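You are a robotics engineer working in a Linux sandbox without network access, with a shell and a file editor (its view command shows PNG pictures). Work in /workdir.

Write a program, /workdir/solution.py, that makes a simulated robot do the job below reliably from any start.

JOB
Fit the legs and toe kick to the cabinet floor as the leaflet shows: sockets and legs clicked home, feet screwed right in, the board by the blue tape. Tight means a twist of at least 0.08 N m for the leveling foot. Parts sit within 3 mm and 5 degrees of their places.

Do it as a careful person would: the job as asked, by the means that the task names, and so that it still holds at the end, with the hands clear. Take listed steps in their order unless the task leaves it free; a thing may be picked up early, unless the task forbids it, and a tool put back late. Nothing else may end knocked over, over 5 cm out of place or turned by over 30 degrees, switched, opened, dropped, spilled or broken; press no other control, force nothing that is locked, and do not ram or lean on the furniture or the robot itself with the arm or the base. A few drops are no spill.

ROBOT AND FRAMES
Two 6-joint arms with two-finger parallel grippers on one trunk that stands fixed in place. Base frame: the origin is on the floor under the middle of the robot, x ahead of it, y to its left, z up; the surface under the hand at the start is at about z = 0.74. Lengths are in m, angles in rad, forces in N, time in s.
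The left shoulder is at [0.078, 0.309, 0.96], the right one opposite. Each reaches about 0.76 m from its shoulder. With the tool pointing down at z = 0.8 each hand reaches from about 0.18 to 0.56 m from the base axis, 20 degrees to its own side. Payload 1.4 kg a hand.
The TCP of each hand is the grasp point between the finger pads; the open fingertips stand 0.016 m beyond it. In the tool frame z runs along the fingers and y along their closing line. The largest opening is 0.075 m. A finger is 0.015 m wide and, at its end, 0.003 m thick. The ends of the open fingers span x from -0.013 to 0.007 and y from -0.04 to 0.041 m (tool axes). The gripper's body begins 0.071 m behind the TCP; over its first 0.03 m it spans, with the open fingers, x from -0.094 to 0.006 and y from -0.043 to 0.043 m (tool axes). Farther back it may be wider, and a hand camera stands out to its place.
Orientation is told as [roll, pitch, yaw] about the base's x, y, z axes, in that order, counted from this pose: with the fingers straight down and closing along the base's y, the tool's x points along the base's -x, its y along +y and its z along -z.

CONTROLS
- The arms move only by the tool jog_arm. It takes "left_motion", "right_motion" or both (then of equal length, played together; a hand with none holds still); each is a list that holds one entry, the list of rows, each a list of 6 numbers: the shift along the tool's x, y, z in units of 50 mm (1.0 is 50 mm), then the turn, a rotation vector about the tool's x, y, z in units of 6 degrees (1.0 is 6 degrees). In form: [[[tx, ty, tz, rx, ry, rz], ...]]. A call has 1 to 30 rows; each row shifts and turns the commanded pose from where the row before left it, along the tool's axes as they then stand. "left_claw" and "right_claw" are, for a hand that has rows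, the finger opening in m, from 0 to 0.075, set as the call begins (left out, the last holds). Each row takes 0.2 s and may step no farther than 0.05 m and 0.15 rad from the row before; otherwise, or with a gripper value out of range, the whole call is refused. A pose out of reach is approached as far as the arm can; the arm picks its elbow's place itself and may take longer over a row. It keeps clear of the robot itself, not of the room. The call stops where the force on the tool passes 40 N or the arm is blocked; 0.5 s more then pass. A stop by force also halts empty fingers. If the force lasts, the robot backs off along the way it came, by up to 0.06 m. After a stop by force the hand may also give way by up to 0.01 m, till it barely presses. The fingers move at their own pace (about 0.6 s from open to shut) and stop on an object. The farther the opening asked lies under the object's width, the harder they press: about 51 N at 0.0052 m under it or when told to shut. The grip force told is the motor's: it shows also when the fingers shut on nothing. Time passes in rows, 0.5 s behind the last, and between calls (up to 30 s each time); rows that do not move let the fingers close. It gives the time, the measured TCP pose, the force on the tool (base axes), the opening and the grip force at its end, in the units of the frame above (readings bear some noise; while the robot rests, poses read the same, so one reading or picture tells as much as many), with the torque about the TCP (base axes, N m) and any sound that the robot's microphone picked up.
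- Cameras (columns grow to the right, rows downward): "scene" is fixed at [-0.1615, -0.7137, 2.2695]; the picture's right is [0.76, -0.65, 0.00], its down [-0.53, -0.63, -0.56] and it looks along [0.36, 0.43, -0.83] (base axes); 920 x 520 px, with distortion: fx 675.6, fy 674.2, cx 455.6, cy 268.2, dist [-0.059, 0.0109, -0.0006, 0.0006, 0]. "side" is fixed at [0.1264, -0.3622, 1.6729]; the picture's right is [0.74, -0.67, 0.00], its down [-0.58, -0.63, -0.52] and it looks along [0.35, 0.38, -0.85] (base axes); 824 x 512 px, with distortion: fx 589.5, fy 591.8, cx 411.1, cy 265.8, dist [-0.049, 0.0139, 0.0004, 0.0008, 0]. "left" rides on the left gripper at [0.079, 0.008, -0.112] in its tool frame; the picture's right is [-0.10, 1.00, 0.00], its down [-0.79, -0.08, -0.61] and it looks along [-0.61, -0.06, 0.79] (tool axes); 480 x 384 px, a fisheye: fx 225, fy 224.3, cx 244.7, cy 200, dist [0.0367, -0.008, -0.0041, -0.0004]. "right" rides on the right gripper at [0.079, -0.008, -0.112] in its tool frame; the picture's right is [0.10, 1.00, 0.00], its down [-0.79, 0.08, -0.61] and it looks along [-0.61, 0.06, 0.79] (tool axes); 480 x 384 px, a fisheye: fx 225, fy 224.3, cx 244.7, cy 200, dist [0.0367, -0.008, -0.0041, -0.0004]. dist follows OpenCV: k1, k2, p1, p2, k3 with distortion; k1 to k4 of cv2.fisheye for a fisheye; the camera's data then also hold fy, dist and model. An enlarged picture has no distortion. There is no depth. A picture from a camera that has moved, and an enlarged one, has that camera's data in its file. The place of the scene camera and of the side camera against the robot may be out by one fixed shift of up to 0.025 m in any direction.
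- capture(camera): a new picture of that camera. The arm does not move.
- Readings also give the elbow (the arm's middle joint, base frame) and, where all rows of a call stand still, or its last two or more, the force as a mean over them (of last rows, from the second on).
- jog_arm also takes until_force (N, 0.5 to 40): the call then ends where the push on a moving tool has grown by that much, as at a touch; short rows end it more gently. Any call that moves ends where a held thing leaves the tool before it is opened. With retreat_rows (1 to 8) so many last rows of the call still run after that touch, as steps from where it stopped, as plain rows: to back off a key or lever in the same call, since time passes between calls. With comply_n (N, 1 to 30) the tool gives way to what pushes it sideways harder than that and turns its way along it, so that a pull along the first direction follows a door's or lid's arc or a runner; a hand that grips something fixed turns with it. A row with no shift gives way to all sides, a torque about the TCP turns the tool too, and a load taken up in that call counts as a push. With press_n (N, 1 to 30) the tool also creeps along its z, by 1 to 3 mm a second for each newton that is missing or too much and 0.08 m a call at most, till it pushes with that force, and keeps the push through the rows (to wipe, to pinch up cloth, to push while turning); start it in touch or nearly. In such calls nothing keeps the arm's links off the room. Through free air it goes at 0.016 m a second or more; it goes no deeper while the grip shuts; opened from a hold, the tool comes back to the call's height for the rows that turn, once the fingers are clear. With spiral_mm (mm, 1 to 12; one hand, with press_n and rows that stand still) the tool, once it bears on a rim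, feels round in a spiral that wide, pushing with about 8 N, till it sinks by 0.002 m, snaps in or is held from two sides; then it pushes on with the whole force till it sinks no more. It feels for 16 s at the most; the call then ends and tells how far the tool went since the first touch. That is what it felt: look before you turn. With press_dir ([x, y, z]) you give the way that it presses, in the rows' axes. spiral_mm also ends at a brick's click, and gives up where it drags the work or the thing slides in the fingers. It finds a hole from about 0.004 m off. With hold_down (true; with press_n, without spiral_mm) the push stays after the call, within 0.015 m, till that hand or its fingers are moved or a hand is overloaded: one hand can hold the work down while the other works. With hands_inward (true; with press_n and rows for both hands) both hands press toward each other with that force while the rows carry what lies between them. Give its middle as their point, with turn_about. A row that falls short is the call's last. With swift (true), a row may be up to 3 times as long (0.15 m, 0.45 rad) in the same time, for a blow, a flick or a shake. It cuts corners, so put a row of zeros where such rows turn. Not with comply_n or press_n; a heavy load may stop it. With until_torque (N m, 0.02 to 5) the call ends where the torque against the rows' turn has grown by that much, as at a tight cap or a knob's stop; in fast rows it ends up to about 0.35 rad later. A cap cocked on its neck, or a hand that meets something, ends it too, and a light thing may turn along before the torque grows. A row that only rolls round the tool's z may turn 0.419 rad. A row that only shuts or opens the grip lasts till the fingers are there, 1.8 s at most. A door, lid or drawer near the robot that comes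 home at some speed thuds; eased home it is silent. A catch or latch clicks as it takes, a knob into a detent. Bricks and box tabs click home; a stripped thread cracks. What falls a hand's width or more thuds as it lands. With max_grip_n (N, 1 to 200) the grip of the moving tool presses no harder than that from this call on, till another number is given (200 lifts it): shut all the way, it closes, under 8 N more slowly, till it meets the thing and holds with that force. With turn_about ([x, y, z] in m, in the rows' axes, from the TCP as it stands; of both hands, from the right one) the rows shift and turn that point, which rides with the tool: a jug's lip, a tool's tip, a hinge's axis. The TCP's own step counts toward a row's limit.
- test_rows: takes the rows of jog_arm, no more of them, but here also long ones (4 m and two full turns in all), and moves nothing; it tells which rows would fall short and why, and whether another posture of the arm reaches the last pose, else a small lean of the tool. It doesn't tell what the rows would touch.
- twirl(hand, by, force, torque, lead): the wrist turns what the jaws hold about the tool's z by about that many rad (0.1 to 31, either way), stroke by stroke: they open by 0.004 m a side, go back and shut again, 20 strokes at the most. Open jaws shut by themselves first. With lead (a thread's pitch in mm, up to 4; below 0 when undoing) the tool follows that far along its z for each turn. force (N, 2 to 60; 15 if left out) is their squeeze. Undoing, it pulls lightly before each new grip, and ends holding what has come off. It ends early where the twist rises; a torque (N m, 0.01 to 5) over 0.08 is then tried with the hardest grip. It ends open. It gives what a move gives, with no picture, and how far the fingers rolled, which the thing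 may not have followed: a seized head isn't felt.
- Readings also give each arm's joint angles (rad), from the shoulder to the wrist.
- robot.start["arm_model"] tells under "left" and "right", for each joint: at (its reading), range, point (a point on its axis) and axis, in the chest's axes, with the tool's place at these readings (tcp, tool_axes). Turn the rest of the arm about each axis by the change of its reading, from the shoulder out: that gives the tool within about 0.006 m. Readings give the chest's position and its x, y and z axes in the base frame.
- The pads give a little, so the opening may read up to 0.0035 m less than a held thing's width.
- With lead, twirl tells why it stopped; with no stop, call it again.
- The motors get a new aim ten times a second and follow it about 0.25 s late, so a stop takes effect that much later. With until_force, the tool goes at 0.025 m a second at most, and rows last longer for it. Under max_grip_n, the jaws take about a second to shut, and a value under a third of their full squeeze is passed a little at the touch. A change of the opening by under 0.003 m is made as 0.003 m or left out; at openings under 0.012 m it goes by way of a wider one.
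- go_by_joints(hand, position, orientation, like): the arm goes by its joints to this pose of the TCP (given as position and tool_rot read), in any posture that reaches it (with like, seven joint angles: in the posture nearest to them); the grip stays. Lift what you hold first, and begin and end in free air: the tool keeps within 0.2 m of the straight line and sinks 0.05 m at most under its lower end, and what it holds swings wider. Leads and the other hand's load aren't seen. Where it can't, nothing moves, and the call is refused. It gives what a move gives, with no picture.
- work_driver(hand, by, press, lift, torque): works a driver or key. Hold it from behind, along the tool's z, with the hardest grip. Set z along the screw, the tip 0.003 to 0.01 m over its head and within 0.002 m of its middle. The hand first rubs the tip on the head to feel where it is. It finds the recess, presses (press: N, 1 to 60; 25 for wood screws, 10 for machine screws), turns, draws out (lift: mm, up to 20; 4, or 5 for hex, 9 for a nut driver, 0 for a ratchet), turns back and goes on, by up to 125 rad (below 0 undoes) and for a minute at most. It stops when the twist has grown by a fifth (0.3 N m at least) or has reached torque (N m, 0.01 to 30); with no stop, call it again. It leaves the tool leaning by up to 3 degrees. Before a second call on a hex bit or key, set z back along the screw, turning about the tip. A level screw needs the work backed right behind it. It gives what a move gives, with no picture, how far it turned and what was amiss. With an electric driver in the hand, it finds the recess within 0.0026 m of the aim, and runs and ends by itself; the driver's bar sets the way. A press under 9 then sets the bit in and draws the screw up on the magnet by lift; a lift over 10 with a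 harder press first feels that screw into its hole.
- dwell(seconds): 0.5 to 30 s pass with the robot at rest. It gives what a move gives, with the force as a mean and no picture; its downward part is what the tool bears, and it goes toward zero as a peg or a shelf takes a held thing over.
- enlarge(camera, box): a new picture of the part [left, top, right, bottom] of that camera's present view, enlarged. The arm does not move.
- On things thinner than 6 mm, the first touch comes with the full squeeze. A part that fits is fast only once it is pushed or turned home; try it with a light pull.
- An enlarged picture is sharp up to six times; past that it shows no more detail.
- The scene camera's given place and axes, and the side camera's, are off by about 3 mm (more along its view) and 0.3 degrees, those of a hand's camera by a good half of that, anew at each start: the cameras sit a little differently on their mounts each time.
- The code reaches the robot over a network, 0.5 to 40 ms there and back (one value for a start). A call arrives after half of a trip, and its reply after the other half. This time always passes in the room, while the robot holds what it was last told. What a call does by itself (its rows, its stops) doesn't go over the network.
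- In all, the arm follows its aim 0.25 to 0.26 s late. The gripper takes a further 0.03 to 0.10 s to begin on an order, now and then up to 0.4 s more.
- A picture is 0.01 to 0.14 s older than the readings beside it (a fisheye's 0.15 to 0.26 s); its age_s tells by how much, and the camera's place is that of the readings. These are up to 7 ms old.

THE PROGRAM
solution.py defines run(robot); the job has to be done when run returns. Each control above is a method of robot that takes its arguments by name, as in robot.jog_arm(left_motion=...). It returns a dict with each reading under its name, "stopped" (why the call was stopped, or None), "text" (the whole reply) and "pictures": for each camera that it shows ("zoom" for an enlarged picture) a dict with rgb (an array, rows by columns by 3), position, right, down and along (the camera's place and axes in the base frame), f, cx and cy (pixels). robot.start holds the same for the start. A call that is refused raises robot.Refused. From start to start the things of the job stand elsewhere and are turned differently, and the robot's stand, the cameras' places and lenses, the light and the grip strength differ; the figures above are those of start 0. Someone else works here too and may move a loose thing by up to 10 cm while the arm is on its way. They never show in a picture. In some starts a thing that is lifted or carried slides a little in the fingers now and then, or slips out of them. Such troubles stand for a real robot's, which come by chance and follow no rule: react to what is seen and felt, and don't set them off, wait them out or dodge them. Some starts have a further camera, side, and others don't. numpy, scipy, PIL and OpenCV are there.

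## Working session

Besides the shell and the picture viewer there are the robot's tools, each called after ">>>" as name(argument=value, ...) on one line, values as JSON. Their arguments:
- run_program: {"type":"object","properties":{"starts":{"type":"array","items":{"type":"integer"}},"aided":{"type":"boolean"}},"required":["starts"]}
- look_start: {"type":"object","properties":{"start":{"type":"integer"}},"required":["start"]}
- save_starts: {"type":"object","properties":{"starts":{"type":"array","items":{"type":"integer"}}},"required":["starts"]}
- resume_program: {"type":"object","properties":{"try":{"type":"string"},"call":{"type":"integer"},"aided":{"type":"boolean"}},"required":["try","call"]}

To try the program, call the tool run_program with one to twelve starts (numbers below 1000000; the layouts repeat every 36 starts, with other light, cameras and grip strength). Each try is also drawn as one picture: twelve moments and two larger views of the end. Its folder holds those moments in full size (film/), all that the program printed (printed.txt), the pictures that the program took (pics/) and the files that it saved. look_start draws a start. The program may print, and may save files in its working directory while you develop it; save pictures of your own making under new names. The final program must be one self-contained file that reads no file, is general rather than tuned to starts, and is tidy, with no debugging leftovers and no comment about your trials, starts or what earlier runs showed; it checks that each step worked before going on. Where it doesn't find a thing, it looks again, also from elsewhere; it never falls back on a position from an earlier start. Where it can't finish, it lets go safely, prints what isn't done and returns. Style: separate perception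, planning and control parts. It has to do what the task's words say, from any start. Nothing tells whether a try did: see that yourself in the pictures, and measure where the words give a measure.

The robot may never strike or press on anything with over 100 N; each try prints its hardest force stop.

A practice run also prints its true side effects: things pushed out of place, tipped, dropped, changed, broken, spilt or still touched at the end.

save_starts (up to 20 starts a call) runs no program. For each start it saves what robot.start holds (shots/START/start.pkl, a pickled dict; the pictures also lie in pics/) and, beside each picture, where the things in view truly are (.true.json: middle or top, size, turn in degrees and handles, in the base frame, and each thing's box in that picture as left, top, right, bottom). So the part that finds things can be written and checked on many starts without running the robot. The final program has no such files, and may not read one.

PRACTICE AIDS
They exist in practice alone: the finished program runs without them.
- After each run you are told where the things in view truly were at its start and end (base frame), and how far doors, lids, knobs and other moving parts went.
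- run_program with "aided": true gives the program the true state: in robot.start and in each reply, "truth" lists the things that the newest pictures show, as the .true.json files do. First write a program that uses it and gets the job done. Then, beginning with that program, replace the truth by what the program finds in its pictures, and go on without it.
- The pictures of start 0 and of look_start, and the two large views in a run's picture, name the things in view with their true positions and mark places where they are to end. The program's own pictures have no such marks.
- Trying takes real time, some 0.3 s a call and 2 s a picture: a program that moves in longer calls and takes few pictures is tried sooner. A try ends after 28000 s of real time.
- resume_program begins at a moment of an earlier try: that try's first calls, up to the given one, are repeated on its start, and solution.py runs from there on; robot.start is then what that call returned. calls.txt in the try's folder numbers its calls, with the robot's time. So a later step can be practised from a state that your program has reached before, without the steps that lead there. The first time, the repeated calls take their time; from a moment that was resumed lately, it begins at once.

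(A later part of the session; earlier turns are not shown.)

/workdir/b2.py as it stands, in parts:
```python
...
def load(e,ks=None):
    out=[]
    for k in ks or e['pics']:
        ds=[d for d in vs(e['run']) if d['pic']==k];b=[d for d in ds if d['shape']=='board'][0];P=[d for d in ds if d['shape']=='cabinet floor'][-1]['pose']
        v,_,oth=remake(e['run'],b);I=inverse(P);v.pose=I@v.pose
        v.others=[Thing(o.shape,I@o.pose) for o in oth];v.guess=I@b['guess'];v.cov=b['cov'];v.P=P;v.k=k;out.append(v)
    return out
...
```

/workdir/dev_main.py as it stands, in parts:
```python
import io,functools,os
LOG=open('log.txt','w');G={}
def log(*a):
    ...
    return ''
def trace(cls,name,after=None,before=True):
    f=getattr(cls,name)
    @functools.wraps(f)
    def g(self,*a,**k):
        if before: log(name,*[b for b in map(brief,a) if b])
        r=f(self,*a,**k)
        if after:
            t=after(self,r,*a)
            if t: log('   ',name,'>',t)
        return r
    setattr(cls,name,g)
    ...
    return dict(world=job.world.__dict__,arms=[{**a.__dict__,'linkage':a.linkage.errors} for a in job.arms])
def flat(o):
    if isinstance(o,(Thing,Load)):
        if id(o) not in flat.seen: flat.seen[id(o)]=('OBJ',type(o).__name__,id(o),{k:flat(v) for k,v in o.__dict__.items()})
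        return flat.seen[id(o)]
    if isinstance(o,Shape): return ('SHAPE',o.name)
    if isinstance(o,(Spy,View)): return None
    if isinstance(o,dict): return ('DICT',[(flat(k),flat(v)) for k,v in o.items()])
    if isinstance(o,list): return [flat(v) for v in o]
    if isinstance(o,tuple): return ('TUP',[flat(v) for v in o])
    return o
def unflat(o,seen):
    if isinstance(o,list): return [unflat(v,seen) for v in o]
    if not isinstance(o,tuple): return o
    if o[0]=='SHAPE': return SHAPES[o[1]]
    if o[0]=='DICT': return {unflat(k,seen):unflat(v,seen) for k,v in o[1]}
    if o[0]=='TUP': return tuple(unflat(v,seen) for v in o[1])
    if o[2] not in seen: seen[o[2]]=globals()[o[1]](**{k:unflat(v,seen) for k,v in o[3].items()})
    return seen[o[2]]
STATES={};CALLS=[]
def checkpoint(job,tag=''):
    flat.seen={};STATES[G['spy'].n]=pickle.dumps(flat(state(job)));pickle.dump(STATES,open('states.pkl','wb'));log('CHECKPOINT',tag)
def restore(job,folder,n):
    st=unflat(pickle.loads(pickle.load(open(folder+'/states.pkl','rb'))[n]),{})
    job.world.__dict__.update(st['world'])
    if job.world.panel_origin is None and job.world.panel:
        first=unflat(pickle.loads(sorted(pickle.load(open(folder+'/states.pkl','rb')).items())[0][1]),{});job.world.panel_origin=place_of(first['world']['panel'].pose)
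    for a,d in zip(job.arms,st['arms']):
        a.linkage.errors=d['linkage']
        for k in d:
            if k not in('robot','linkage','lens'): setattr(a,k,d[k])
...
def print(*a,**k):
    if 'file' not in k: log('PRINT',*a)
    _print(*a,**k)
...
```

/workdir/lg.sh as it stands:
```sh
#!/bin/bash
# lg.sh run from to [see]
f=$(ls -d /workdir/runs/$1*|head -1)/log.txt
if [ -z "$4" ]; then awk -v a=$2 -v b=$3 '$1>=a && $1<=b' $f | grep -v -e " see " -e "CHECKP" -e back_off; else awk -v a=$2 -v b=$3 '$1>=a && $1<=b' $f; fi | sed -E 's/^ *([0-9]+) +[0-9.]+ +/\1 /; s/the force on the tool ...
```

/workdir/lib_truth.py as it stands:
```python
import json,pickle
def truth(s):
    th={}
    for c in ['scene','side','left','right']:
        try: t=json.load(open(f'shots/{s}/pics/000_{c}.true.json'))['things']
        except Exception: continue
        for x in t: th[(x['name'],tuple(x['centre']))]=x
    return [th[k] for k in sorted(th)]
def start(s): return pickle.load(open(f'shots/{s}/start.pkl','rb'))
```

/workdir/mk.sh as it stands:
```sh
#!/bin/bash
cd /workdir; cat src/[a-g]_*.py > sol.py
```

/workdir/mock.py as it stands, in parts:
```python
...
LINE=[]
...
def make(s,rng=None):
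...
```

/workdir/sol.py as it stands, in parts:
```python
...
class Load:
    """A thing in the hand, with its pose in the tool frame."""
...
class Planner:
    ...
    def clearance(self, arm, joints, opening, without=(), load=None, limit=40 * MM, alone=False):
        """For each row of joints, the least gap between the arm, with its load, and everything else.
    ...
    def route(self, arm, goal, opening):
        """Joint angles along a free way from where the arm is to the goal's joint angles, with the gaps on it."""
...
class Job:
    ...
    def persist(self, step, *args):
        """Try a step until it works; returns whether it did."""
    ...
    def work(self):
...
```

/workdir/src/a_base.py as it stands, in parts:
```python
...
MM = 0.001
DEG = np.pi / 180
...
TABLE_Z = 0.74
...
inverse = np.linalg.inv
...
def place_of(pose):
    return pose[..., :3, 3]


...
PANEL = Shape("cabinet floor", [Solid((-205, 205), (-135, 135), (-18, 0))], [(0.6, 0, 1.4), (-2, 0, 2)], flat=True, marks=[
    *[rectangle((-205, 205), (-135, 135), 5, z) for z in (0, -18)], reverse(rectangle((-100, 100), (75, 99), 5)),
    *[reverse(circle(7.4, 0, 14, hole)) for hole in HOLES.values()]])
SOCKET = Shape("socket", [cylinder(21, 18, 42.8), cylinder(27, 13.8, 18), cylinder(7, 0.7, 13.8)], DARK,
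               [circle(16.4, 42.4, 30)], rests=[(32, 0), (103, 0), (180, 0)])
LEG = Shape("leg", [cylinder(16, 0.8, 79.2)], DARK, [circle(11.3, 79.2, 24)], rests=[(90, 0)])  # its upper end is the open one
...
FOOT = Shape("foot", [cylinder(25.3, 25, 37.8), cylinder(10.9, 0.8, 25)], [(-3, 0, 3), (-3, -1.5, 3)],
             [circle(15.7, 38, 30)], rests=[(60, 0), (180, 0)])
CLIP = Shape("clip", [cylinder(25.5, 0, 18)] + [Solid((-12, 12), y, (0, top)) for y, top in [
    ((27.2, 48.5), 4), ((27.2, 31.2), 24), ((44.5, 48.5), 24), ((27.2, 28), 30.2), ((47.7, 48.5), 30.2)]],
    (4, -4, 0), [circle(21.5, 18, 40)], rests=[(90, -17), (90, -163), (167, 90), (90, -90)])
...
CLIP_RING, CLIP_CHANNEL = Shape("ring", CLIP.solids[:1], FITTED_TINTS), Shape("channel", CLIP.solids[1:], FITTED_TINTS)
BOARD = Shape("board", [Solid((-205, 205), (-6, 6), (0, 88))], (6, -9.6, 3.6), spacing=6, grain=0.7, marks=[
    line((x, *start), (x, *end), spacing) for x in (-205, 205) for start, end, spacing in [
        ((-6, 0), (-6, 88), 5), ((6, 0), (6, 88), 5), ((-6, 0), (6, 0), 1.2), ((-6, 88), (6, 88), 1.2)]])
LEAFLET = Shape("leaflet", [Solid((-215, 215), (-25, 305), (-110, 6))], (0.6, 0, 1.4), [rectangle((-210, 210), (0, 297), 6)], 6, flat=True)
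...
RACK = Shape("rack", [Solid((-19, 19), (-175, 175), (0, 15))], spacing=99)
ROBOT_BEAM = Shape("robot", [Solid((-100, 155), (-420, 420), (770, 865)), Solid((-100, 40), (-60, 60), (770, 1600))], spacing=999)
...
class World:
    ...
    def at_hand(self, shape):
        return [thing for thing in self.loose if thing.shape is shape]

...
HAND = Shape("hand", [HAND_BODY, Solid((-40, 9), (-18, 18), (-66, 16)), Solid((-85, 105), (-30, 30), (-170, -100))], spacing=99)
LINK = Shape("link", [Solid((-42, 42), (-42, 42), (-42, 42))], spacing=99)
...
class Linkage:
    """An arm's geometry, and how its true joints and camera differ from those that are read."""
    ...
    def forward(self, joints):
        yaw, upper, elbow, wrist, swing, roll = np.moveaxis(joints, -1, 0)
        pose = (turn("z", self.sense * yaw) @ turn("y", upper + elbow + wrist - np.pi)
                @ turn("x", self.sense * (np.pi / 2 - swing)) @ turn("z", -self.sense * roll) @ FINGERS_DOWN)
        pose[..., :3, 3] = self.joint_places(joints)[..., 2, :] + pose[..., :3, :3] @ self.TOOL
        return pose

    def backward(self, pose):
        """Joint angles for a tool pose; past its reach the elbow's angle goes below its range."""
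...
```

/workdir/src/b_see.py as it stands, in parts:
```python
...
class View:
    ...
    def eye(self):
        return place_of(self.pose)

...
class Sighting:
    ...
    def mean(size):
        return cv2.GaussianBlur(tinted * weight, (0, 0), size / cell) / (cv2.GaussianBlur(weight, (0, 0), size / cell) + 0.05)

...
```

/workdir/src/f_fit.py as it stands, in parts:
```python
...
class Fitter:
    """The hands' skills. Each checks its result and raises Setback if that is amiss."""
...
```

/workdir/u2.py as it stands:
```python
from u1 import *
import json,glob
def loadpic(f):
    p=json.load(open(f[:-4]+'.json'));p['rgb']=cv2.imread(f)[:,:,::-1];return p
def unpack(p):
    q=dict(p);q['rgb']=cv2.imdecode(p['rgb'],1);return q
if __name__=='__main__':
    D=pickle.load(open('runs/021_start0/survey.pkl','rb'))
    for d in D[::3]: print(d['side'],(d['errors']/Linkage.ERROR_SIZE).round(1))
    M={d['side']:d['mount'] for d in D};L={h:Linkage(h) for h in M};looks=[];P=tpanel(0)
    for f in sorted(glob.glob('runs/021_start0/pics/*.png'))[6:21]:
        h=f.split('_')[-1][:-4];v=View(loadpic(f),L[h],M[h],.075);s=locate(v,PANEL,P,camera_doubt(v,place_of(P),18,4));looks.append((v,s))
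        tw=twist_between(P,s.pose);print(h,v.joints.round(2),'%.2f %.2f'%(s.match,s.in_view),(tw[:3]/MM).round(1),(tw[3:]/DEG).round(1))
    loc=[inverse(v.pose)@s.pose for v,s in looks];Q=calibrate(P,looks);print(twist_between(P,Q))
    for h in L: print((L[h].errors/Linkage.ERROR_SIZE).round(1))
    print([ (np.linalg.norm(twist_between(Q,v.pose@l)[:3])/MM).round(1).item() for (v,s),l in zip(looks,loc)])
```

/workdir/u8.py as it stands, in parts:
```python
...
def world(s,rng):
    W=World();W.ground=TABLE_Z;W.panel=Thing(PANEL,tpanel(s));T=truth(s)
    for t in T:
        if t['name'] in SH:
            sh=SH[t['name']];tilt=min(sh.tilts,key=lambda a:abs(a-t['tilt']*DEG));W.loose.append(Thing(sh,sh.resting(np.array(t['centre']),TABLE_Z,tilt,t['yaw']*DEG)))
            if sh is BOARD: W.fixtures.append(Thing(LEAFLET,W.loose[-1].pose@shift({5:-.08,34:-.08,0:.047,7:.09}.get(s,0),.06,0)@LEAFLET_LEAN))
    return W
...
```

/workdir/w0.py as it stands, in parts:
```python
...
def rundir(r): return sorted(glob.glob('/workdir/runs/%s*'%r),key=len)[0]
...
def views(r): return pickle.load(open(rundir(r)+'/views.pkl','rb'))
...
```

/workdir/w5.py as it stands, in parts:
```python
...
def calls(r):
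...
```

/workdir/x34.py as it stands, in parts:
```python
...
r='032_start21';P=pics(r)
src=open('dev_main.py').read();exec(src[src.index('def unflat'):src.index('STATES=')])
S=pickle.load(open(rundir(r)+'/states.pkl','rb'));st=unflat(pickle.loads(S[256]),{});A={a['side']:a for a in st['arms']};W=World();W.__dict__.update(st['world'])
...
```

```bash
cd /workdir; ./lg.sh 058_start165 395 482 1
```

```text
396 see #178 panel m1.00 d1.00 v0.23 [-0.3 -0.4 0.4][-0.0 -0.0 -0.0]
397 see #179 socket m0.86 d0.75 v0.59 [0.2 -0.1 -0.0][0.0 -0.1 0.0]
397 gauge > [-1.2 -0.0 28.3][-0.2 -0.1 -0.0] rl0.1 T:c(-1 13 20 t0 y3) l(-1 -1 71 t9 y-50) s(-0 1 9 t0 y73)
398 go > 11.3/0N d 4.2 off[1.9 0.9 0.0][-0.2 -0.3 0.2] F[-4. 3. 7.] T[0.02 0.06 0. ]
399 go > 4.2/5N wig d 11.7 off[-1.8 4.8 -0.0][0.9 1.0 0.4] F[-0. 0. -0.] T[-0.06 -0.04 0. ]
400 go > 11.7/5N d 14.5 off[-1.7 5.0 -0.0][0.9 1.0 0.4] F[-0. -1. 8.] T[ 0.04 0.06 -0.01]
401 go > 12.3/0N d 15.4 off[-2.0 4.1 -0.0][0.5 0.8 0.3] F[-0. 0. 2.] T[0.23 0.28 0.06]
402 !force 
402 go > 29.3/0N d 15.8 off[-1.7 4.7 -0.0][0.6 0.9 0.4] F[-0. -1. 1.] T[0.06 0.04 0.01]
403 go > 15.8/5N d 15.5 off[-2.8 2.5 -0.0][0.2 0.4 0.0] F[-3. 3. 9.] T[0.06 0.11 0.04]
404 go > 15.5/10N d 14.9 off[-2.5 3.7 -0.0][0.4 0.4 0.1] F[-2. 3. 14.] T[0.04 0.1 0.07]
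405 go > 14.9/15N d 15.3 off[-3.1 5.1 -0.0][0.5 0.5 0.1] F[-2. 2. 20.] T[0.02 0.11 0.07]
406 go > 15.3/20N d 17.9 off[-5.1 5.8 -0.0][1.1 0.5 0.2] F[-0. 2. 23.] T[-0.06 -0.02 0.03]
407 go > 17.9/25N d 21.3 off[-5.0 7.1 -0.0][1.3 0.6 0.2] F[-1. 2. 30.] T[-0.06 -0.05 0.06]
408 go > 21.3/30N d 28.4 off[-3.7 6.6 -0.0][1.1 0.7 0.4] F[3. -2. 30.] T[0.01 0. 0.07]
409 go > 28.4/32N d 30.3 off[-2.2 6.1 -0.0][0.8 0.4 0.5] F[-0. 1. 36.] T[-0.08 -0.19 0.06]
410 go > 30.3/32N d 30.5 off[-2.4 5.5 -0.0][0.8 0.4 0.4] F[-2. 3. 38.] T[-0.04 -0.11 0.03]
414 go > 24.4/12N wig d 24.2 off[-0.7 1.8 -0.0][-0.0 -0.2 -0.0] F[-0. 0. 12.] T[ 0. -0.04 0.01]
415 go > 24.2/12N d 24.3 off[-1.1 1.4 -0.0][0.1 -0.1 -0.1] F[-2. 1. 13.] T[-0.01 -0.07 0.02]
416 go > 24.3/5N d 24.1 off[0.4 0.4 -0.0][-0.1 0.2 -0.1] F[-0. 1. 3.] T[ 0.01 -0.05 0.04]
417 go > 24.1/10N d 23.9 off[-0.6 0.5 -0.0][-0.4 -0.3 -0.1] F[2. -2. 11.] T[0.09 0.17 0.01]
418 go > 23.9/15N d 24.2 off[-1.0 1.6 -0.0][0.1 -0.0 -0.1] F[0. 0. 17.] T[-0.02 -0.04 0. ]
419 go > 24.2/20N d 27.4 off[-2.3 3.7 -0.0][0.6 0.5 -0.2] F[-1. 2. 23.] T[-0.02 -0.1 0.01]
420 go > 27.4/25N d 30.4 off[-2.2 5.9 -0.0][0.6 0.2 -0.1] F[1. -1. 28.] T[ 0.06 0. -0.02]
421 go > 30.4/30N d 30.6 off[-3.3 4.5 -0.0][0.9 0.3 -0.2] F[-1. 2. 36.] T[-0.04 -0.08 0. ]
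422 go > 30.6/35N d 30.5 off[-3.3 4.6 -0.0][0.9 0.2 -0.2] F[0. 1. 35.] T[-0.01 -0.11 -0.01]
423 go > 30.5/35N d 30.5 off[-3.2 4.6 -0.0][0.9 0.2 -0.2] F[-0. 1. 35.] T[-0.06 -0.09 -0.02]
427 go > 24.2/12N wig d 24.5 off[-1.2 1.4 -0.0][-0.0 0.3 -0.2] F[-2. 2. 14.] T[ 0.03 -0.06 0. ]
428 go > 24.5/12N d 24.7 off[-1.9 0.4 -0.0][0.0 0.3 -0.3] F[-1. 1. 15.] T[ 0.03 -0.01 0.04]
429 go > 24.7/5N d 24.4 off[-1.1 -1.0 0.0][-0.3 0.3 -0.3] F[1. -0. 6.] T[0.01 0.04 0. ]
430 go > 24.4/10N d 24.4 off[-0.6 0.4 -0.0][-0.1 0.2 -0.2] F[-0. 0. 13.] T[ 0.02 -0.01 0. ]
431 go > 24.4/15N d 24.8 off[-2.4 0.8 -0.0][0.1 0.2 -0.3] F[0. 1. 19.] T[0.04 0.12 0. ]
432 go > 24.8/20N d 26.2 off[-2.1 3.7 -0.0][0.5 0.5 -0.1] F[-1. 1. 23.] T[-0.04 -0.08 0.03]
433 go > 26.2/25N d 29.9 off[-3.2 5.3 -0.0][0.7 0.5 -0.2] F[3. -2. 26.] T[0.01 0.01 0.03]
434 go > 29.9/30N d 30.7 off[-2.2 6.1 -0.0][0.7 0.5 -0.1] F[-2. 2. 34.] T[ 0.01 -0.17 0.01]
435 go > 30.7/35N d 31.2 off[-2.7 5.2 -0.0][0.8 0.6 -0.2] F[-5. 4. 35.] T[-0.04 -0.17 0.06]
436 go > 31.2/38N d 31.1 off[-2.6 5.2 -0.0][0.7 0.5 -0.2] F[-4. 3. 35.] T[ 0. -0.18 0.03]
437 go > 31.1/38N d 31.1 off[-2.9 5.0 -0.0][0.7 0.5 -0.2] F[-1. 1. 35.] T[ 0.01 -0.16 0.01]
437 leave left right tape-side 0.0520 0.0000 -inf False
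437 let_go left 0.0520
442 see #180 panel m1.00 d1.00 v0.19 [1.1 1.3 0.1][-0.1 0.0 0.1]
443 see #181 leg m0.92 d0.75 v0.69 [-0.1 0.1 2.4][-0.1 -0.2 0.0]
443 height_of_fitted > h 2.4 T:c(-1 12 20 t0 y3) l(-0 1 46 t0 y-48) s(-0 1 9 t0 y71)
443 PRINT Setback: the leg did not go right home.
443 back_off left
445 back_off right
447 check_panel
449 see #182 panel m1.00 d1.00 v0.77 [-1.9 2.7 0.8][0.1 0.1 0.2]
449 check_panel > [443.2 82.0 758.8]-94.6
449 CHECKPOINT leg right tape-side
449 press_again right leg@[509.8 -81.2 808.1]/1 c1.5 lean20 al20 final right tape-side
452 see #183 leg m0.95 d0.73 v0.63 [-2.3 1.7 -4.0][0.1 0.1 0.0]
454 see #184 leg m0.87 d0.79 v0.64 [-0.6 1.0 -1.2][0.0 0.2 0.1]
456 see #185 leg m0.85 d0.78 v0.65 [-0.4 0.9 0.1][0.0 0.0 0.1]
456 close_in > [-1.0 -0.4 0.5][-0.1 -0.3 -0.2]
457 grip > w 30.4
458 go > 0.0/5N d -0.4 off[0.3 0.1 -0.0][0.0 0.3 -0.0] F[-3. -2. 6.] T[0.02 0.01 0.03]
459 go > -0.4/10N d -0.9 off[0.9 -0.5 -0.0][-0.1 0.4 -0.1] F[-2. -1. 12.] T[ 0.03 -0.03 0. ]
460 ! | snap [[0.4, -0.5, 18.3]]
460 go > -0.9/15N d -0.5 off[0.1 0.9 -0.0][0.1 0.2 0.0] F[1. 0. 18.] T[ 0.11 -0.04 -0.02]
460 leave right right tape-side 0.0520 0.0000 0.0035 True
460 let_go right 0.0520
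465 see #186 panel m0.99 d0.99 v0.44 [-0.7 -0.5 -0.2][-0.1 0.2 -0.2]
466 see #187 leg m1.00 d0.77 v0.64 [0.2 0.6 0.9][-0.4 0.1 0.0]
466 height_of_fitted > h 0.9 T:c(-1 12 20 t1 y3) l(-1 1 45 t1 y-48) s(-0 1 9 t1 y71)
466 CHECKPOINT leg left tape-side
466 take left leg@[391.2 473.9 756.6]/90 c8.9 lean20 al70 stage[431.0 182.9 757.2]
469 see #188 leg m0.89 d0.88 v1.00 [-0.9 -3.0 -1.4][-0.2 0.1 -0.3]
471 see #189 leg m0.82 d0.82 v1.00 [0.1 -0.9 0.2][0.1 -0.1 -0.1]
473 see #190 leg m0.86 d0.86 v1.00 [-0.4 0.4 -0.0][0.1 0.0 0.1]
475 see #191 leg m0.88 d0.88 v1.00 [0.3 -0.6 0.2][0.1 -0.1 -0.1]
475 close_in > [0.2 -0.7 -1.4][-0.4 -0.0 0.1]
476 grip > w 31.1
478 seat 0.0 True [0.1 0.7 -0.6][-0.1 -1.1 0.2] T[1.7 -5.8 -0.5] t90/89
478 set_down left
480 see #193 panel m0.99 d0.99 v0.33 [1.9 -0.9 -1.6][0.2 0.0 0.2]
481 see #194 leg m0.89 d0.89 v0.56 [-0.9 -0.4 -1.0][-0.4 -0.9 -0.0]
481 see #194 leg m0.91 d0.91 v0.56 [-0.8 -0.4 -0.9][-0.7 -1.6 -0.1]
```

```bash
cd /workdir; ./lg.sh 058_start165 495 604 1 | cut -c1-140
```

```text
496 see #198 leg m0.98 d0.88 v0.61 [0.3 -0.7 0.2][0.1 0.4 -0.0]
496 seat 0.0 True [-0.4 -0.6 -0.1][-0.0 0.3 0.0] T[-3.1 -2.8 -1.1] t0/0
496 insert left left tape-side 0.5000
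500 see #200 panel m0.99 d0.99 v0.44 [-2.7 -0.3 0.1][0.0 0.5 -0.2]
501 see #201 leg m1.00 d0.79 v0.49 [-0.4 0.0 0.9][-0.1 -0.8 0.0]
501 see #201 socket m0.85 d0.80 v0.62 [0.0 0.3 -0.0][0.0 -0.1 -0.0]
501 gauge > [3.4 3.1 43.3][0.2 -0.2 -0.0] rl0.1 T:c(-1 12 20 t0 y3) s(-0 -0 9 t0 y105) l(-4 2 88 t1 y-99)
503 see #202 panel m0.98 d0.98 v0.44 [-0.3 -0.9 0.3][0.1 0.2 -0.1]
504 see #203 socket m0.90 d0.77 v0.61 [-0.0 0.4 -0.1][0.0 -0.1 -0.0]
504 gauge > [0.7 0.9 33.2][0.2 -0.3 -0.0] rl0.1 T:c(-1 12 20 t0 y3) s(-0 -0 9 t0 y105) l(-1 -0 78 t1 y-100)
506 see #204 panel m0.98 d0.98 v0.45 [0.0 -0.1 0.2][0.0 -0.0 0.1]
507 see #205 socket m0.86 d0.77 v0.60 [0.1 0.4 -0.1][-0.0 -0.1 -0.0]
507 gauge > [0.8 0.4 29.3][0.2 -0.3 -0.0] rl0.1 T:c(-1 12 20 t0 y3) s(-0 -0 9 t0 y105) l(-0 -0 75 t1 y-100)
508 go > 12.3/0N d 11.5 off[0.1 -1.8 -0.0][0.1 -0.3 -0.2] F[0. 1. 1.] T[ 0.01 0.02 -0.05]
509 !force 
509 go > 30.3/0N d 28.0 off[0.5 -1.2 -0.0][0.3 -0.2 -0.1] F[-0. 0. 7.] T[ 0. -0.02 -0.02]
510 go > 28.0/5N d 27.9 off[0.6 -1.8 -0.0][0.2 -0.8 0.1] F[-0. 2. 8.] T[-0.05 -0.09 0.04]
511 ! | snap [[-1.3, 1.9, 14.7]]
511 go > 27.9/10N d 28.4 off[0.6 -1.6 -0.0][0.3 -0.8 0.2] F[-1. 2. 15.] T[-0.21 0. -0.01]
511 leave left left tape-side 0.0520 0.0000 0.0035 True
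511 let_go left 0.0520
516 see #206 panel m0.98 d0.98 v0.45 [0.5 0.3 0.7][-0.0 -0.0 0.1]
517 see #207 leg m0.87 d0.72 v0.64 [-0.4 -0.3 0.7][0.4 -0.3 -0.0]
517 height_of_fitted > h 0.7 T:c(-1 12 21 t1 y3) s(-0 -0 9 t1 y105) l(1 -1 45 t1 y-99)
517 CHECKPOINT leg right plain
517 take left leg@[486.5 475.9 754.8]/90 c14.2 lean0 al90 stage[422.2 177.7 773.9]
519 see #208 leg m0.89 d0.87 v1.00 [0.4 -2.5 -0.4][-0.1 0.1 -0.2]
521 see #209 leg m0.91 d0.91 v1.00 [-0.4 1.4 0.2][0.1 0.0 0.2]
521 close_in > [1.1 0.5 0.0][-0.2 0.2 -0.1]
522 grip > w 30.9
524 seat 0.0 True [0.5 0.3 -0.2][0.0 0.2 0.2] T[-0.4 -7.0 0.1] t90/91
524 set_down left
526 see #211 panel m0.99 d0.99 v0.49 [-0.8 0.6 0.8][-0.0 0.2 -0.2]
527 see #212 leg m0.98 d0.98 v0.49 [-2.1 1.5 1.3][0.2 -0.1 -0.3]
527 seat 0.2 True [0.3 -2.6 -1.3][0.0 0.2 0.3] T[-1.2 -3.8 -2.3] t89/90
530 !force 
530 let_go left 0.0520
535 see #213 leg m0.89 d0.85 v1.00 [-3.0 0.3 -0.9][0.1 0.0 -0.0]
535 CHECKPOINT leg right plain
535 take left leg@[399.1 144.3 775.0]/90 c4.7 lean40 al50 final
537 see #214 leg m0.89 d0.89 v1.00 [-1.5 -0.5 0.1][0.1 -0.0 -0.0]
539 see #215 leg m0.88 d0.88 v1.00 [-0.6 -1.7 0.1][-0.0 -0.0 -0.1]
539 close_in > [-0.7 0.6 -0.5][0.0 0.0 0.1]
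540 grip > w 30.4
542 see #216 leg m0.94 d0.94 v0.59 [-2.0 1.1 0.6][-0.2 0.1 -0.0]
542 seat 0.0 True [0.3 -2.3 -0.5][-0.0 -0.2 0.0] T[0.4 -1.2 -2.4] t90/90
542 insert left right plain 0.5000
544 see #217 leg m0.86 d0.86 v0.59 [0.0 1.9 -0.5][0.8 0.5 -0.1]
544 seat 0.18 True [1.0 1.6 -0.3][-0.2 0.8 0.4] T[-4.1 -3.1 -2.4] t2/2
546 see #218 panel m0.99 d0.99 v0.22 [3.3 -1.6 2.0][-0.2 -0.2 0.1]
547 see #219 socket m0.97 d0.86 v0.93 [0.1 -0.3 -0.2][0.0 -0.0 0.0]
547 gauge > [-5.9 2.8 42.0][0.5 0.7 -0.0] rl0.0 T:s(0 0 9 t0 y1) l(-1 -6 86 t1 y-138)
549 see #220 panel m1.00 d1.00 v0.21 [0.1 0.9 -0.2][0.0 -0.1 0.3]
550 see #221 socket m0.96 d0.79 v0.90 [0.2 -0.1 -0.2][-0.0 0.0 -0.0]
550 gauge > [-0.1 -0.6 29.6][0.2 0.2 0.0] rl0.0 T:s(0 0 9 t0 y1) l(1 0 73 t0 y-138)
552 see #222 panel m1.00 d1.00 v0.22 [-0.3 -0.4 0.1][-0.0 -0.0 -0.0]
553 see #223 socket m0.96 d0.81 v0.90 [0.2 -0.0 -0.2][-0.0 0.0 -0.0]
553 gauge > [0.6 0.2 29.9][0.2 0.1 0.0] rl0.0 T:s(0 0 9 t0 y1) l(0 0 74 t0 y-138)
554 go > 12.9/0N d 11.6 off[-0.9 0.1 -0.0][0.0 -0.0 -0.1] F[-0. -0. 1.] T[0.01 0.04 0.03]
555 go > 30.9/0N d 28.3 off[-0.4 -0.2 -0.0][-0.3 -0.2 -0.2] F[-1. 1. 4.] T[0.12 0.06 0.02]
556 go > 28.3/5N d 27.6 off[-0.1 -0.5 0.0][-0.5 -0.4 -0.4] F[-0. 0. 7.] T[0.06 0.02 0.03]
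557 go > 27.6/10N d 28.1 off[0.4 0.3 0.0][-0.1 -0.4 -0.4] F[-1. 2. 12.] T[ 0. -0.1 0.02]
558 ! | snap [[-2.2, 1.6, 19.5]]
558 go > 28.1/15N d 29.6 off[0.5 2.7 -0.0][0.2 -0.4 -0.2] F[-2. 2. 19.] T[ 0.15 -0.14 -0.01]
558 leave left right plain 0.0520 0.0000 0.0035 True
558 let_go left 0.0520
563 see #224 panel m1.00 d1.00 v0.20 [-0.3 -1.0 0.8][-0.0 -0.0 -0.2]
564 see #225 leg m0.84 d0.77 v0.69 [0.1 -0.1 1.0][0.1 0.1 -0.0]
564 height_of_fitted > h 1.0 T:s(-1 0 9 t0 y0) l(-1 0 45 t0 y-139)
564 CHECKPOINT leg left plain
564 take left leg@[625.7 449.3 754.3]/90 c17.9 lean30 al120 stage[384.3 176.4 773.9]
566 see #226 leg m1.00 d0.96 v1.00 [-3.6 -2.4 -4.2][0.0 0.3 0.0]
568 see #227 leg m0.97 d0.97 v1.00 [4.4 0.6 5.0][-0.1 -0.6 -0.1]
570 see #228 leg m0.99 d0.99 v1.00 [0.1 -0.3 -0.2][-0.0 0.0 -0.0]
570 close_in > [0.1 0.7 1.9][0.2 0.0 0.1]
571 grip > w 31.3
573 see #229 leg m0.94 d0.94 v0.49 [0.2 0.3 0.0][-0.0 0.1 -0.9]
573 seat 0.0 True [-0.1 0.3 0.0][0.3 0.1 0.6] T[-1.5 -6.8 -0.1] t90/90
573 set_down left
574 ! | pop [[0.7, -0.6, 1.7]]
575 see #230 panel m0.76 d0.76 v0.46 [-9.5 -10.9 0.3][-0.1 0.1 -0.1]
576 see #231 leg m1.00 d1.00 v0.44 [-0.9 -0.5 0.3][-0.1 -0.1 -0.2]
576 seat 0.2 True [-0.1 -1.0 -0.2][0.1 -0.1 0.2] T[-3.7 -3.8 -1.1] t91/90
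579 !force 
579 let_go left 0.0520
584 see #232 leg m0.97 d0.93 v1.00 [2.8 1.6 -0.1][0.1 -0.0 0.2]
584 CHECKPOINT leg left plain
584 take right leg@[402.8 132.1 774.8]/90 c4.9 lean40 al50 final
588 see #233 leg m0.90 d0.90 v1.00 [-4.8 4.2 0.2][0.2 0.2 0.1]
589 !force 
589 PRINT Setback: something is in the fingers' way to the leg.
589 back_off left
591 back_off right
595 check_panel
599 see #234 panel m0.96 d0.96 v0.75 [-0.2 -0.4 0.5][-0.0 0.1 -0.1]
599 check_panel > [434.6 67.0 758.5]-94.9
599 CHECKPOINT leg left plain
599 take right leg@[398.0 136.3 775.0]/90 c6.1 lean40 al50 final
602 see #235 leg m0.89 d0.89 v1.00 [0.2 0.4 0.0][0.1 0.1 0.0]
603 !force 
603 PRINT Setback: something is in the fingers' way to the leg.
603 back_off left
```

```bash
cd /workdir; python w0.py 058_start165 "[229,230,231,232,233,234]" 3 380; cat > h6.py <<'EOF'
from w0 import *
import sys
r,n=sys.argv[1],int(sys.argv[2])
C=pickle.load(open(rundir(r)+'/calls.pkl','rb'))
for k,side,aim,kw,rep,who in C:
    if k==n:
        rows=np.array(kw[side+'_motion'][0]);print(k,side,who,{a:b for a,b in kw.items() if 'motion' not in a},len(rows));p=aim;L=Linkage(side)
        for row in rows:
            st=np.eye(4);st[:3,3]=row[:3]*.05;st[:3,:3]=Rotation.from_rotvec(row[3:]*6*DEG).as_matrix();p=p@st
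            print((place_of(p)/MM).round(0),(L.backward(p)).round(2),'%.0f mm %.1f deg'%(np.linalg.norm(row[:3])*50,np.linalg.norm(row[3:])*6))
        print({a[len(side)+1:]:b for a,b in rep.items()})
EOF
python h6.py 058_start165 574; sed -n 572,577p runs/058_start165/calls.txt | cut -c1-200
```

```text
574 left travel {} 24
[594. 440. 800.] [-0.29  1.1   0.88  0.8   1.34 -0.38] 22 mm 0.5 deg
[582. 433. 824.] [-0.29  1.    0.97  0.81  1.34 -0.39] 27 mm 0.5 deg
[577. 404. 829.] [-0.24  0.94  1.06  0.78  1.33 -0.41] 30 mm 4.2 deg
[570. 375. 833.] [-0.19  0.88  1.15  0.75  1.32 -0.43] 30 mm 4.2 deg
[560. 347. 836.] [-0.14  0.82  1.25  0.73  1.31 -0.46] 30 mm 4.2 deg
[547. 321. 839.] [-0.09  0.76  1.34  0.7   1.3  -0.48] 30 mm 4.2 deg
[533. 295. 841.] [-0.04  0.7   1.43  0.67  1.29 -0.5 ] 29 mm 4.1 deg
[522. 280. 842.] [-0.01  0.67  1.49  0.65  1.28 -0.52] 19 mm 2.7 deg
[515. 271. 843.] [ 0.01  0.64  1.53  0.64  1.28 -0.52] 11 mm 1.6 deg
[510. 264. 843.] [ 0.02  0.63  1.55  0.64  1.28 -0.53] 8 mm 1.2 deg
[505. 258. 843.] [ 0.03  0.61  1.58  0.63  1.27 -0.54] 8 mm 1.1 deg
[500. 252. 844.] [ 0.05  0.6   1.61  0.62  1.27 -0.54] 8 mm 1.1 deg
[494. 246. 844.] [ 0.06  0.58  1.63  0.61  1.27 -0.55] 8 mm 1.1 deg
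[489. 241. 844.] [ 0.07  0.56  1.66  0.6   1.27 -0.56] 8 mm 1.1 deg
[483. 235. 844.] [ 0.09  0.55  1.68  0.6   1.26 -0.56] 8 mm 1.1 deg
[477. 229. 844.] [ 0.1   0.53  1.71  0.59  1.26 -0.57] 9 mm 1.3 deg
[466. 220. 844.] [ 0.13  0.5   1.75  0.58  1.25 -0.58] 14 mm 2.0 deg
[446. 204. 844.] [ 0.17  0.45  1.84  0.55  1.25 -0.6 ] 26 mm 3.7 deg
[421. 188. 842.] [ 0.22  0.39  1.93  0.52  1.23 -0.62] 30 mm 4.3 deg
[394. 174. 840.] [ 0.27  0.32  2.03  0.49  1.22 -0.65] 30 mm 4.3 deg
[388. 171. 817.] [ 0.28  0.36  2.09  0.4   1.22 -0.65] 24 mm 1.1 deg
[387. 171. 795.] [ 0.28  0.41  2.12  0.31  1.22 -0.65] 23 mm 0.0 deg
[387. 171. 795.] [ 0.28  0.41  2.12  0.31  1.22 -0.65] 0 mm 0.0 deg
[387. 171. 795.] [ 0.28  0.41  2.12  0.31  1.22 -0.65] 0 mm 0.0 deg
{'ed': None, 'position': [0.3863, 0.1714, 0.7962], 'tool_rot': [-0.099, -0.431, -0.957], 'force': [0.7, -0.6, 1.7], 'mean force': [-0.18, -0.23, 0.69], 'wrist_torque': [0.03, 0.04, 0.04], 'width': 0.0313, 'gripper_force': 49.8, 'joint angles': [0.286, 0.414, 0.0, 2.115, 0.33, 1.229, -0.642], 'elbow': [0.181, 0.264, 1.202], "joints allow a turn about the tool's z of": [1.396, -2.793], '': 'pop'}
572 973.9 s jog_arm
573 973.9 s enlarge
574 979.5 s jog_arm
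575 979.5 s capture
576 979.8 s enlarge
577 981.8 s jog_arm
```

View /workdir/v/a.png

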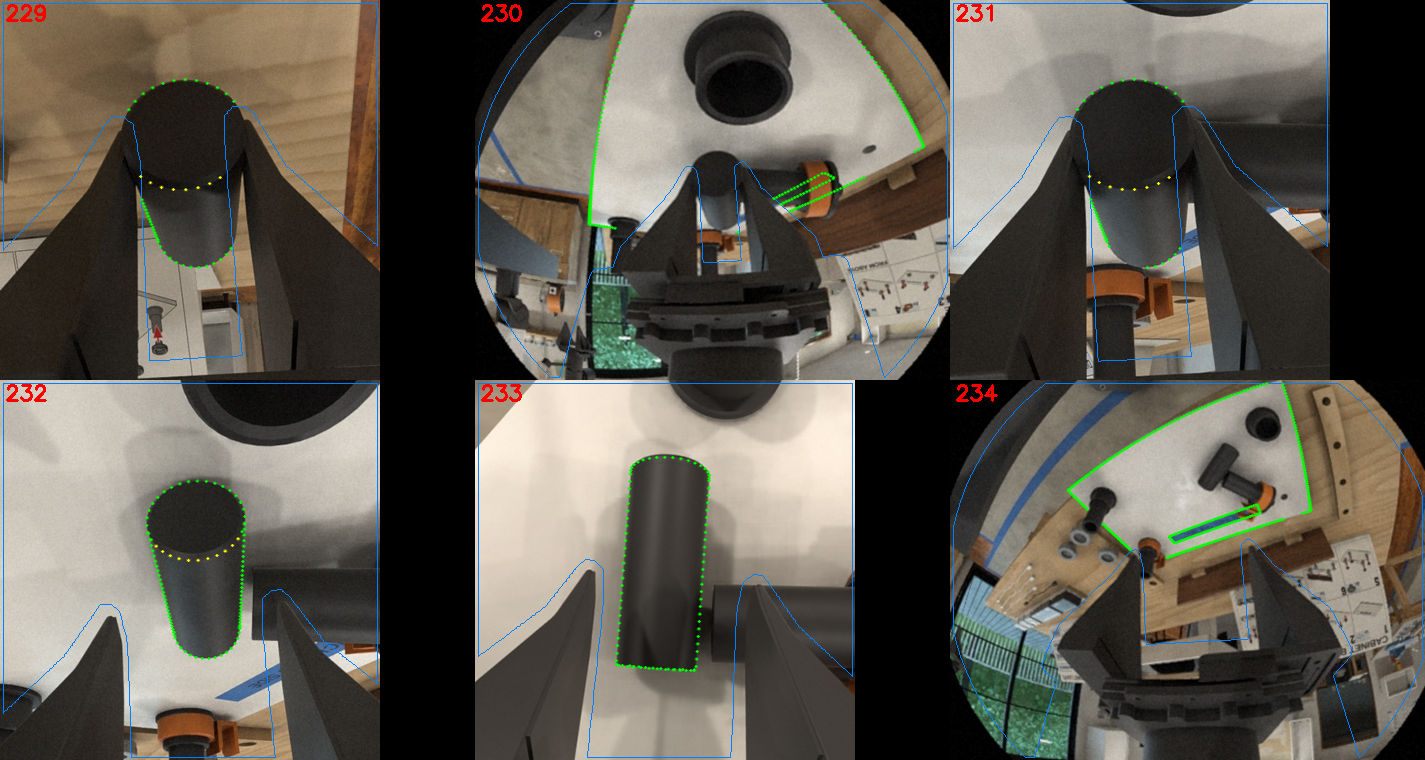

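```bash
cd /workdir; cat c6.py | head -30; cat mock.py | head -60 | cut -c1-200
```

```text
from mock import *
for s in range(int(sys.argv[1]),36,2):
    job=make(s);P=job.planner;W=job.world;W.loose=[t for t in W.loose if t.shape is BOARD]
    pull=P.panel_pull()
    if pull: W.move_panel(shift(*pull[2])@W.panel.pose)
    W.loose=[]
    for sh,hs in PLACES.items():
        for h in hs:
            if sh is not BOARD: W.fitted[sh,h]=Thing(sh,W.home(sh,h))
    W.loose=[Thing(BOARD,W.home(BOARD,None))]
    R=P.ring_touches()
    print(s,mm(place_of(W.panel.pose)) if 0 else (place_of(W.panel.pose)[:2]/MM).round(),[[(a.side[0],h[0],round(np.arccos(-t[2,2])/DEG)) for (a,h),t in r.items()] for r in R],flush=True)
# kinematic mock: python mock.py "[layouts]" [verbose]
import sys,os,types,pickle,time
os.environ['OMP_NUM_THREADS']='1'
from lib_truth import truth
src=open('/workdir/sol.py').read()
M=types.ModuleType('m');sys.modules['m']=M;exec(compile(src,'sol.py','exec'),M.__dict__)
from m import *
np.set_printoptions(precision=3,suppress=True,linewidth=200)
SH={'leg socket':SOCKET,'cabinet leg':LEG,'leveling foot':FOOT,'toe kick clip':CLIP,'toe kick board':BOARD}
START=pickle.load(open('/workdir/shots/0/start.pkl','rb'))
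class Fake:
    Refused=KeyError
    def __init__(s):
        s.start=START;s.t=0;s.n=0;s.pics=0;s.arms={}
    def capture(s,camera): return {'pictures':START['pictures']}
    def jog_arm(s,**k):
        return {x:y for h in ('left','right') if h+'_motion' in k for x,y in s.one(h,k).items()}
    def one(s,h,k):
        a=s.arms[h];T=a.aim.copy();rows=k[h+'_motion'][0];assert len(rows)<=30
        for r in rows:
            assert np.linalg.norm(r[:3])<=1.0001 and np.linalg.norm(r[3:])*6*DEG<=.15
            S=shift(*np.array(r[:3])*.05);S[:3,:3]=Rotation.from_rotvec(np.array(r[3:])*6*DEG).as_matrix();T=T@S
        q=np.clip(a.linkage.backward(T),Linkage.LOW,Linkage.HIGH);T=a.linkage.forward(q);s.t+=.2*len(rows)+.5;s.n+=1
        return {h+'_position':T[:3,3],h+'_tool_rot':Rotation.from_matrix((T@FINGERS_DOWN)[:3,:3]).as_euler('xyz'),h+'_force':[0,0,0],h+'_wrist_torque':[0,0,0],h+'_width':(WID[0] if k.get(h+'_claw')==0
def view(s,point=None,radius=0):
    s.robot.pics+=1;v=type("V",(),dict(linkage=s.linkage,pose=s.linkage.camera_pose(s.joints,s.mount),eye=View.eye))();return v
Arm.view=view
def press(s,*a,**k): s.arm.clicks+=1
Plunge.press=press
_grip=Arm.grip
WID=[.04]
_pb=Fitter.take_board
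def pb(s,m,g): WID[0]=.0119+.01*(m.thing.middle[0]>.61 and 'Bdraw' not in LINE);return _pb(s,m,g)
Fitter.take_board=pb
_sz=Fitter.seize
def sz(s,*a): WID[0]=.04;return _sz(s,*a)
Fitter.seize=sz
_glb=Scout.gauge_left_board;NG=[0]
def glb(s,a,b,all_round=False):
    _glb(s,a,b,all_round);return np.array([0,0,0,.2*(sys._getframe(1).f_code.co_name!='inspect_board'),0,0])
Scout.gauge_left_board=glb
def grip(s,*a): _grip(s,*a);s.width=WID[0]
Arm.grip=grip;Arm.holds=lambda s,w:s.width==WID[0]
M.locate=lambda v,sh,g,c:Sighting(g.copy(),doubt(.2,.1),1,1,1)
M.refine=lambda v,sh,p,g,c:Sighting(g.copy(),doubt(.2,.1),1,1,1)
def ct(s,w,h): return wrap(2*DEG-max(0,s.world.turned[h]-1085*DEG))
Scout.clip_turn=ct
_h=Scout.height_of_fitted
def hf(s,arm,shape,hole,*a,**k):
    if shape is FOOT: s.world.fitted[shape,hole].pose=s.world.home(shape,hole)@shift(0,0,max(0,.009*(1-s.world.turned[hole]/(6*np.pi))))
    return _h(s,arm,shape,hole,*a,**k)
Scout.height_of_fitted=hf
Crank.added_twist=property(lambda s:.2*(s.height==0 and len(s.twists)>28 or s.push==0 and s.height==0))
LOST=[]
_lose=World.lose
def lose(s,t): t.shape is BOARD or LOST.append(t);_lose(s,t)
Scout.find_board=lambda s,touched=0:s.world.at_hand(BOARD)[0]
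_db=Fitter.draw_board
def db(s,*a): WID[0]=.012;return _db(s,*a)
Fitter.draw_board=db
```

```bash
cd /workdir; sed -n 61,120p mock.py | cut -c1-220; cat > h7.py <<'EOF'
from mock import *
exec(open('dev_main.py').read().split('def flat(o)')[0].split('SHAPES=')[0].split('def trace')[0].replace("open('log.txt','w')","None"))
SHAPES={s.name:s for s in (CLIP_RING,CLIP_CHANNEL,PANEL,SOCKET,LEG,FOOT,CLIP,BOARD,LEAFLET,RACK,ROBOT_BEAM,HAND,LINK)}
t=open('dev_main.py').read();exec(t[t.index('def unflat'):t.index('STATES={}')]);exec(t[t.index('def restore'):t.index('_cap=')])
job=make(21);restore(job,'runs/058_start165',564)
a=job.arms[0];W=job.world;P=job.planner
C=pickle.load(open('runs/058_start165/calls.pkl','rb'))
k,side,aim,kw,rep,who=[c for c in C if c[0]==574][0]
p=aim;poses=[]
for row in np.array(kw['left_motion'][0]):
    st=np.eye(4);st[:3,3]=row[:3]*.05;st[:3,:3]=Rotation.from_rotvec(row[3:]*6*DEG).as_matrix();p=p@st;poses.append(p)
V=pickle.load(open('runs/058_start165/views.pkl','rb'));d=[d for d in V if d['pic']==229][0]
leg=W.at_hand(LEG)[0];W.loose.remove(leg)
a.load=Load(leg,a.mount@inverse(d['cam'])@d['pose'],.032)
J=a.linkage.backward(np.array(poses))
print((P.clearance(a,J,.031,load=a.load)/MM).round(),(P.clearance(a,J,.031)/MM).round())
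a.joints=a.linkage.backward(aim);w,g=P.route(a,J[-1],.031);print((g/MM).round(),(place_of(a.linkage.forward(w))[:,2]/MM).round())
EOF
python h7.py
```

```text
World.lose=lose
def fm(s,*a,**k):
    s.world.loose+=LOST;LOST.clear();s.world.last_seen=None
Scout.find_missing=fm;Scout.look_into=lambda *a:None
LINE=[]
def note(cls,name,f):
    g=getattr(cls,name)
    def h(s,*a,**k):
        LINE.append(f(s,*a));return g(s,*a,**k)
    setattr(cls,name,h)
ang=lambda T:np.arccos(-T[2,2].clip(-1,1))/DEG
note(Fitter,'take',lambda s,m:m.thing.shape.name[0].upper()+m.arm.side[0]+('%.0f'%ang(m.grasp) if m.final else '%.0f'%ang(m.thing.pose@m.grasp)+('_' if m.goal[2,2]<.5 else '^')))
note(Fitter,'rake',lambda s,t,a,tool,d:'RAKE-%s%s%.0f/%.0f'%(t.shape.name,a.side[0],ang(tool),np.linalg.norm(d)/MM))
note(Fitter,'take_board',lambda s,m,g:'B%s x%.0f p%.0f sk%.0f ln%.0f'%(m.arm.side[0],m.grasp[0,3]/MM,ang(m.grasp),np.linalg.norm(rotation_vector(g@inverse(m.grasp)))/DEG,np.arccos(m.goal[2,2].clip(-1,1))/DEG))
note(Fitter,'square_clips',lambda s,t,p:'Bsq'+''.join(a.side[0] for a,_ in t))
note(Fitter,'draw_board',lambda s,*a:'Bdraw')
note(Fitter,'pull_panel',lambda s,a,tool,d:'Pull%s%.0f/%.0f'%(a.side[0],ang(tool),np.linalg.norm(d)/MM))
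Scout.check_panel=lambda s:None
_st=Planner.stroke
def st(s,f):
    a,g,sw=r=_st(s,f);LINE.append('(%s%.0f/%.0f)'%(a.side[0],ang(g),sw/DEG));return r
Planner.stroke=st
M.print=lambda *a:LINE.append('<<'+' '.join(map(str,a))+'>>')
def make(s,rng=None):
    r=Fake();job=Job(r);r.arms={a.side:a for a in job.arms};W=job.world;W.ground=TABLE_Z;T=truth(s)
    f=[t for t in T if t['name']=='cabinet floor'][0];W.panel=Thing(PANEL,shift(*f['centre'][:2],PANEL_Z)@turn('z',f['yaw']*DEG));W.panel_origin=place_of(W.panel.pose)
    for t in T:
        if t['name'] in SH:
            sh=SH[t['name']];tilt=min(sh.rests,key=lambda a:abs(lean_of(a)-t['tilt']*DEG));tilt=sh.rests[np.random.randint(1,4) if t['centre'][0]>.5 else 3] if sh is CLIP and os.environ.get('FLIP') else tilt;W.loose.appe
            if sh is BOARD: W.fixtures.append(Thing(LEAFLET,W.loose[-1].pose@shift({5:-.08,34:-.08,0:.047,7:.09}.get(s,0),.06,0)@LEAFLET_LEAN))
    rack=find_rack(W.panel,W.at_hand(SOCKET))
    if rack is not None: W.fixtures+=[Thing(RACK,rack),Thing(RACK,rack@shift(RACK_SPAN,0,0))]
    if rng is not None:
        for a in job.arms: L=a.linkage;L.errors=rng.normal(size=17)*Linkage.ERROR_SIZE*.9;L.errors[8:11]=0;L.errors[8:11]=place_of(L.forward(L.USUAL)-L.true_pose(L.USUAL))
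    return job
if __name__=='__main__':
  for s in eval(sys.argv[1]):
    t0=time.time();LINE.clear();job=make(s,np.random.default_rng(s+int(sys.argv[3])) if len(sys.argv)>3 else None);job.TRIES=3
    job.persist(job.make_room);job.work();job.persist(job.withdraw)
    L=LINE if len(sys.argv)>2 and sys.argv[2]=='1' else [x for x in LINE if x[0] in'<BP' or 'RAKE' in x]
    print(s,'fit',len(job.world.fitted),'n%d t%.0f'%(job.arms[0].robot.n,job.arms[0].robot.t),*L,'%.0fs'%(time.time()-t0),flush=True)
[40. 40. 40. 40. 40. 40. 35. 20. 14. 11. 11. 10. 10. 11. 12. 17. 26. 40. 40. 40. 40. 19. 19. 19.] [40. 40. 40. 40. 40. 40. 35. 20. 14. 13. 14. 17. 16. 14. 15. 18. 26. 40. 40. 40. 40. 26. 26. 26.]
[26. 33. 39. 40. 40. 40. 40. 40. 40. 40. 40. 40. 40. 40. 40. 40. 40. 40. 40. 40. 40. 40. 40. 40. 37. 29. 22. 17. 13. 12. 12. 12. 12. 13. 15. 20. 25. 32. 40. 40. 40. 40. 40. 40. 40. 40. 40. 40. 40.
 40. 40. 38. 32. 25. 19.] [782. 788. 795. 802. 808. 814. 821. 827. 828. 829. 831. 832. 833. 834. 835. 836. 837. 838. 839. 839. 840. 841. 841. 842. 843. 843. 844. 844. 844. 845. 845. 845. 845. 845. 845. 845. 845. 845. 845.
 844. 844. 843. 843. 842. 842. 841. 840. 840. 833. 827. 820. 814. 807. 801. 795.]
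```

```bash
cd /workdir; cat > h8.py <<'EOF'
from mock import *
import mock
R=[]
_r=Planner.route
def route(s,arm,goal,op):
    w,g=_r(s,arm,goal,op);P=place_of(arm.linkage.forward(w))
    far=np.minimum(np.linalg.norm(P-P[0],axis=1),np.linalg.norm(P-P[-1],axis=1))>50*MM
    L=np.linalg.norm(np.diff(P,axis=0),axis=1)
    h=(place_of(arm.linkage.forward(w[1:])@arm.load.seat)[:,2]-TABLE_Z)@L/max(L.sum(),1e-6) if arm.load else np.nan
    if far.any(): R.append((g[far].min()/MM,bool(arm.load),h/MM,L.sum(),sys._getframe(2).f_code.co_name))
    return w,g
Planner.route=route
Fitter.square_clips=lambda *a:None
for s in eval(sys.argv[1]):
    LINE.clear();job=make(s,np.random.default_rng(s));job.TRIES=2
    job.persist(job.make_room);job.work();job.persist(job.withdraw);print(s,len(job.world.fitted),[x for x in LINE if x[0]=='<'])
A=np.array([r[:4] for r in R])
for ld in (0,1):
    a=A[A[:,1]==ld];print(ld,len(a),[(t,int((a[:,0]<t).sum())) for t in (5,10,15,20,25)],'h %.0f len %.2f'%(a[:,2].mean(),a[:,3].mean()))
print([(round(r[0]),r[4]) for r in R if r[0]<12])
EOF
sed -i "s/lambda s,t,p:'Bsq'/lambda s,t:'Bsq'/" mock.py; ./mk.sh; time python h8.py "[21,0,7,12,19]"
```

```text
21 15 ["<<Setback: the fingers slid off the board's ends.>>"]
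0 15 ["<<Setback: the fingers slid off the board's ends.>>"]
7 15 []
12 15 ["<<Setback: the fingers slid off the board's ends.>>"]
19 15 ["<<Setback: the fingers slid off the board's ends.>>"]
0 199 [(5, 0), (10, 0), (15, 0), (20, 1), (25, 5)] h nan len 0.50
1 83 [(5, 0), (10, 6), (15, 12), (20, 23), (25, 38)] h 82 len 0.41
[(5, 'carry'), (8, 'carry'), (7, 'carry'), (9, 'carry'), (11, 'present'), (10, 'carry'), (5, 'carry')]
real	7m43.566s
user	7m31.600s
sys	0m11.108s
```

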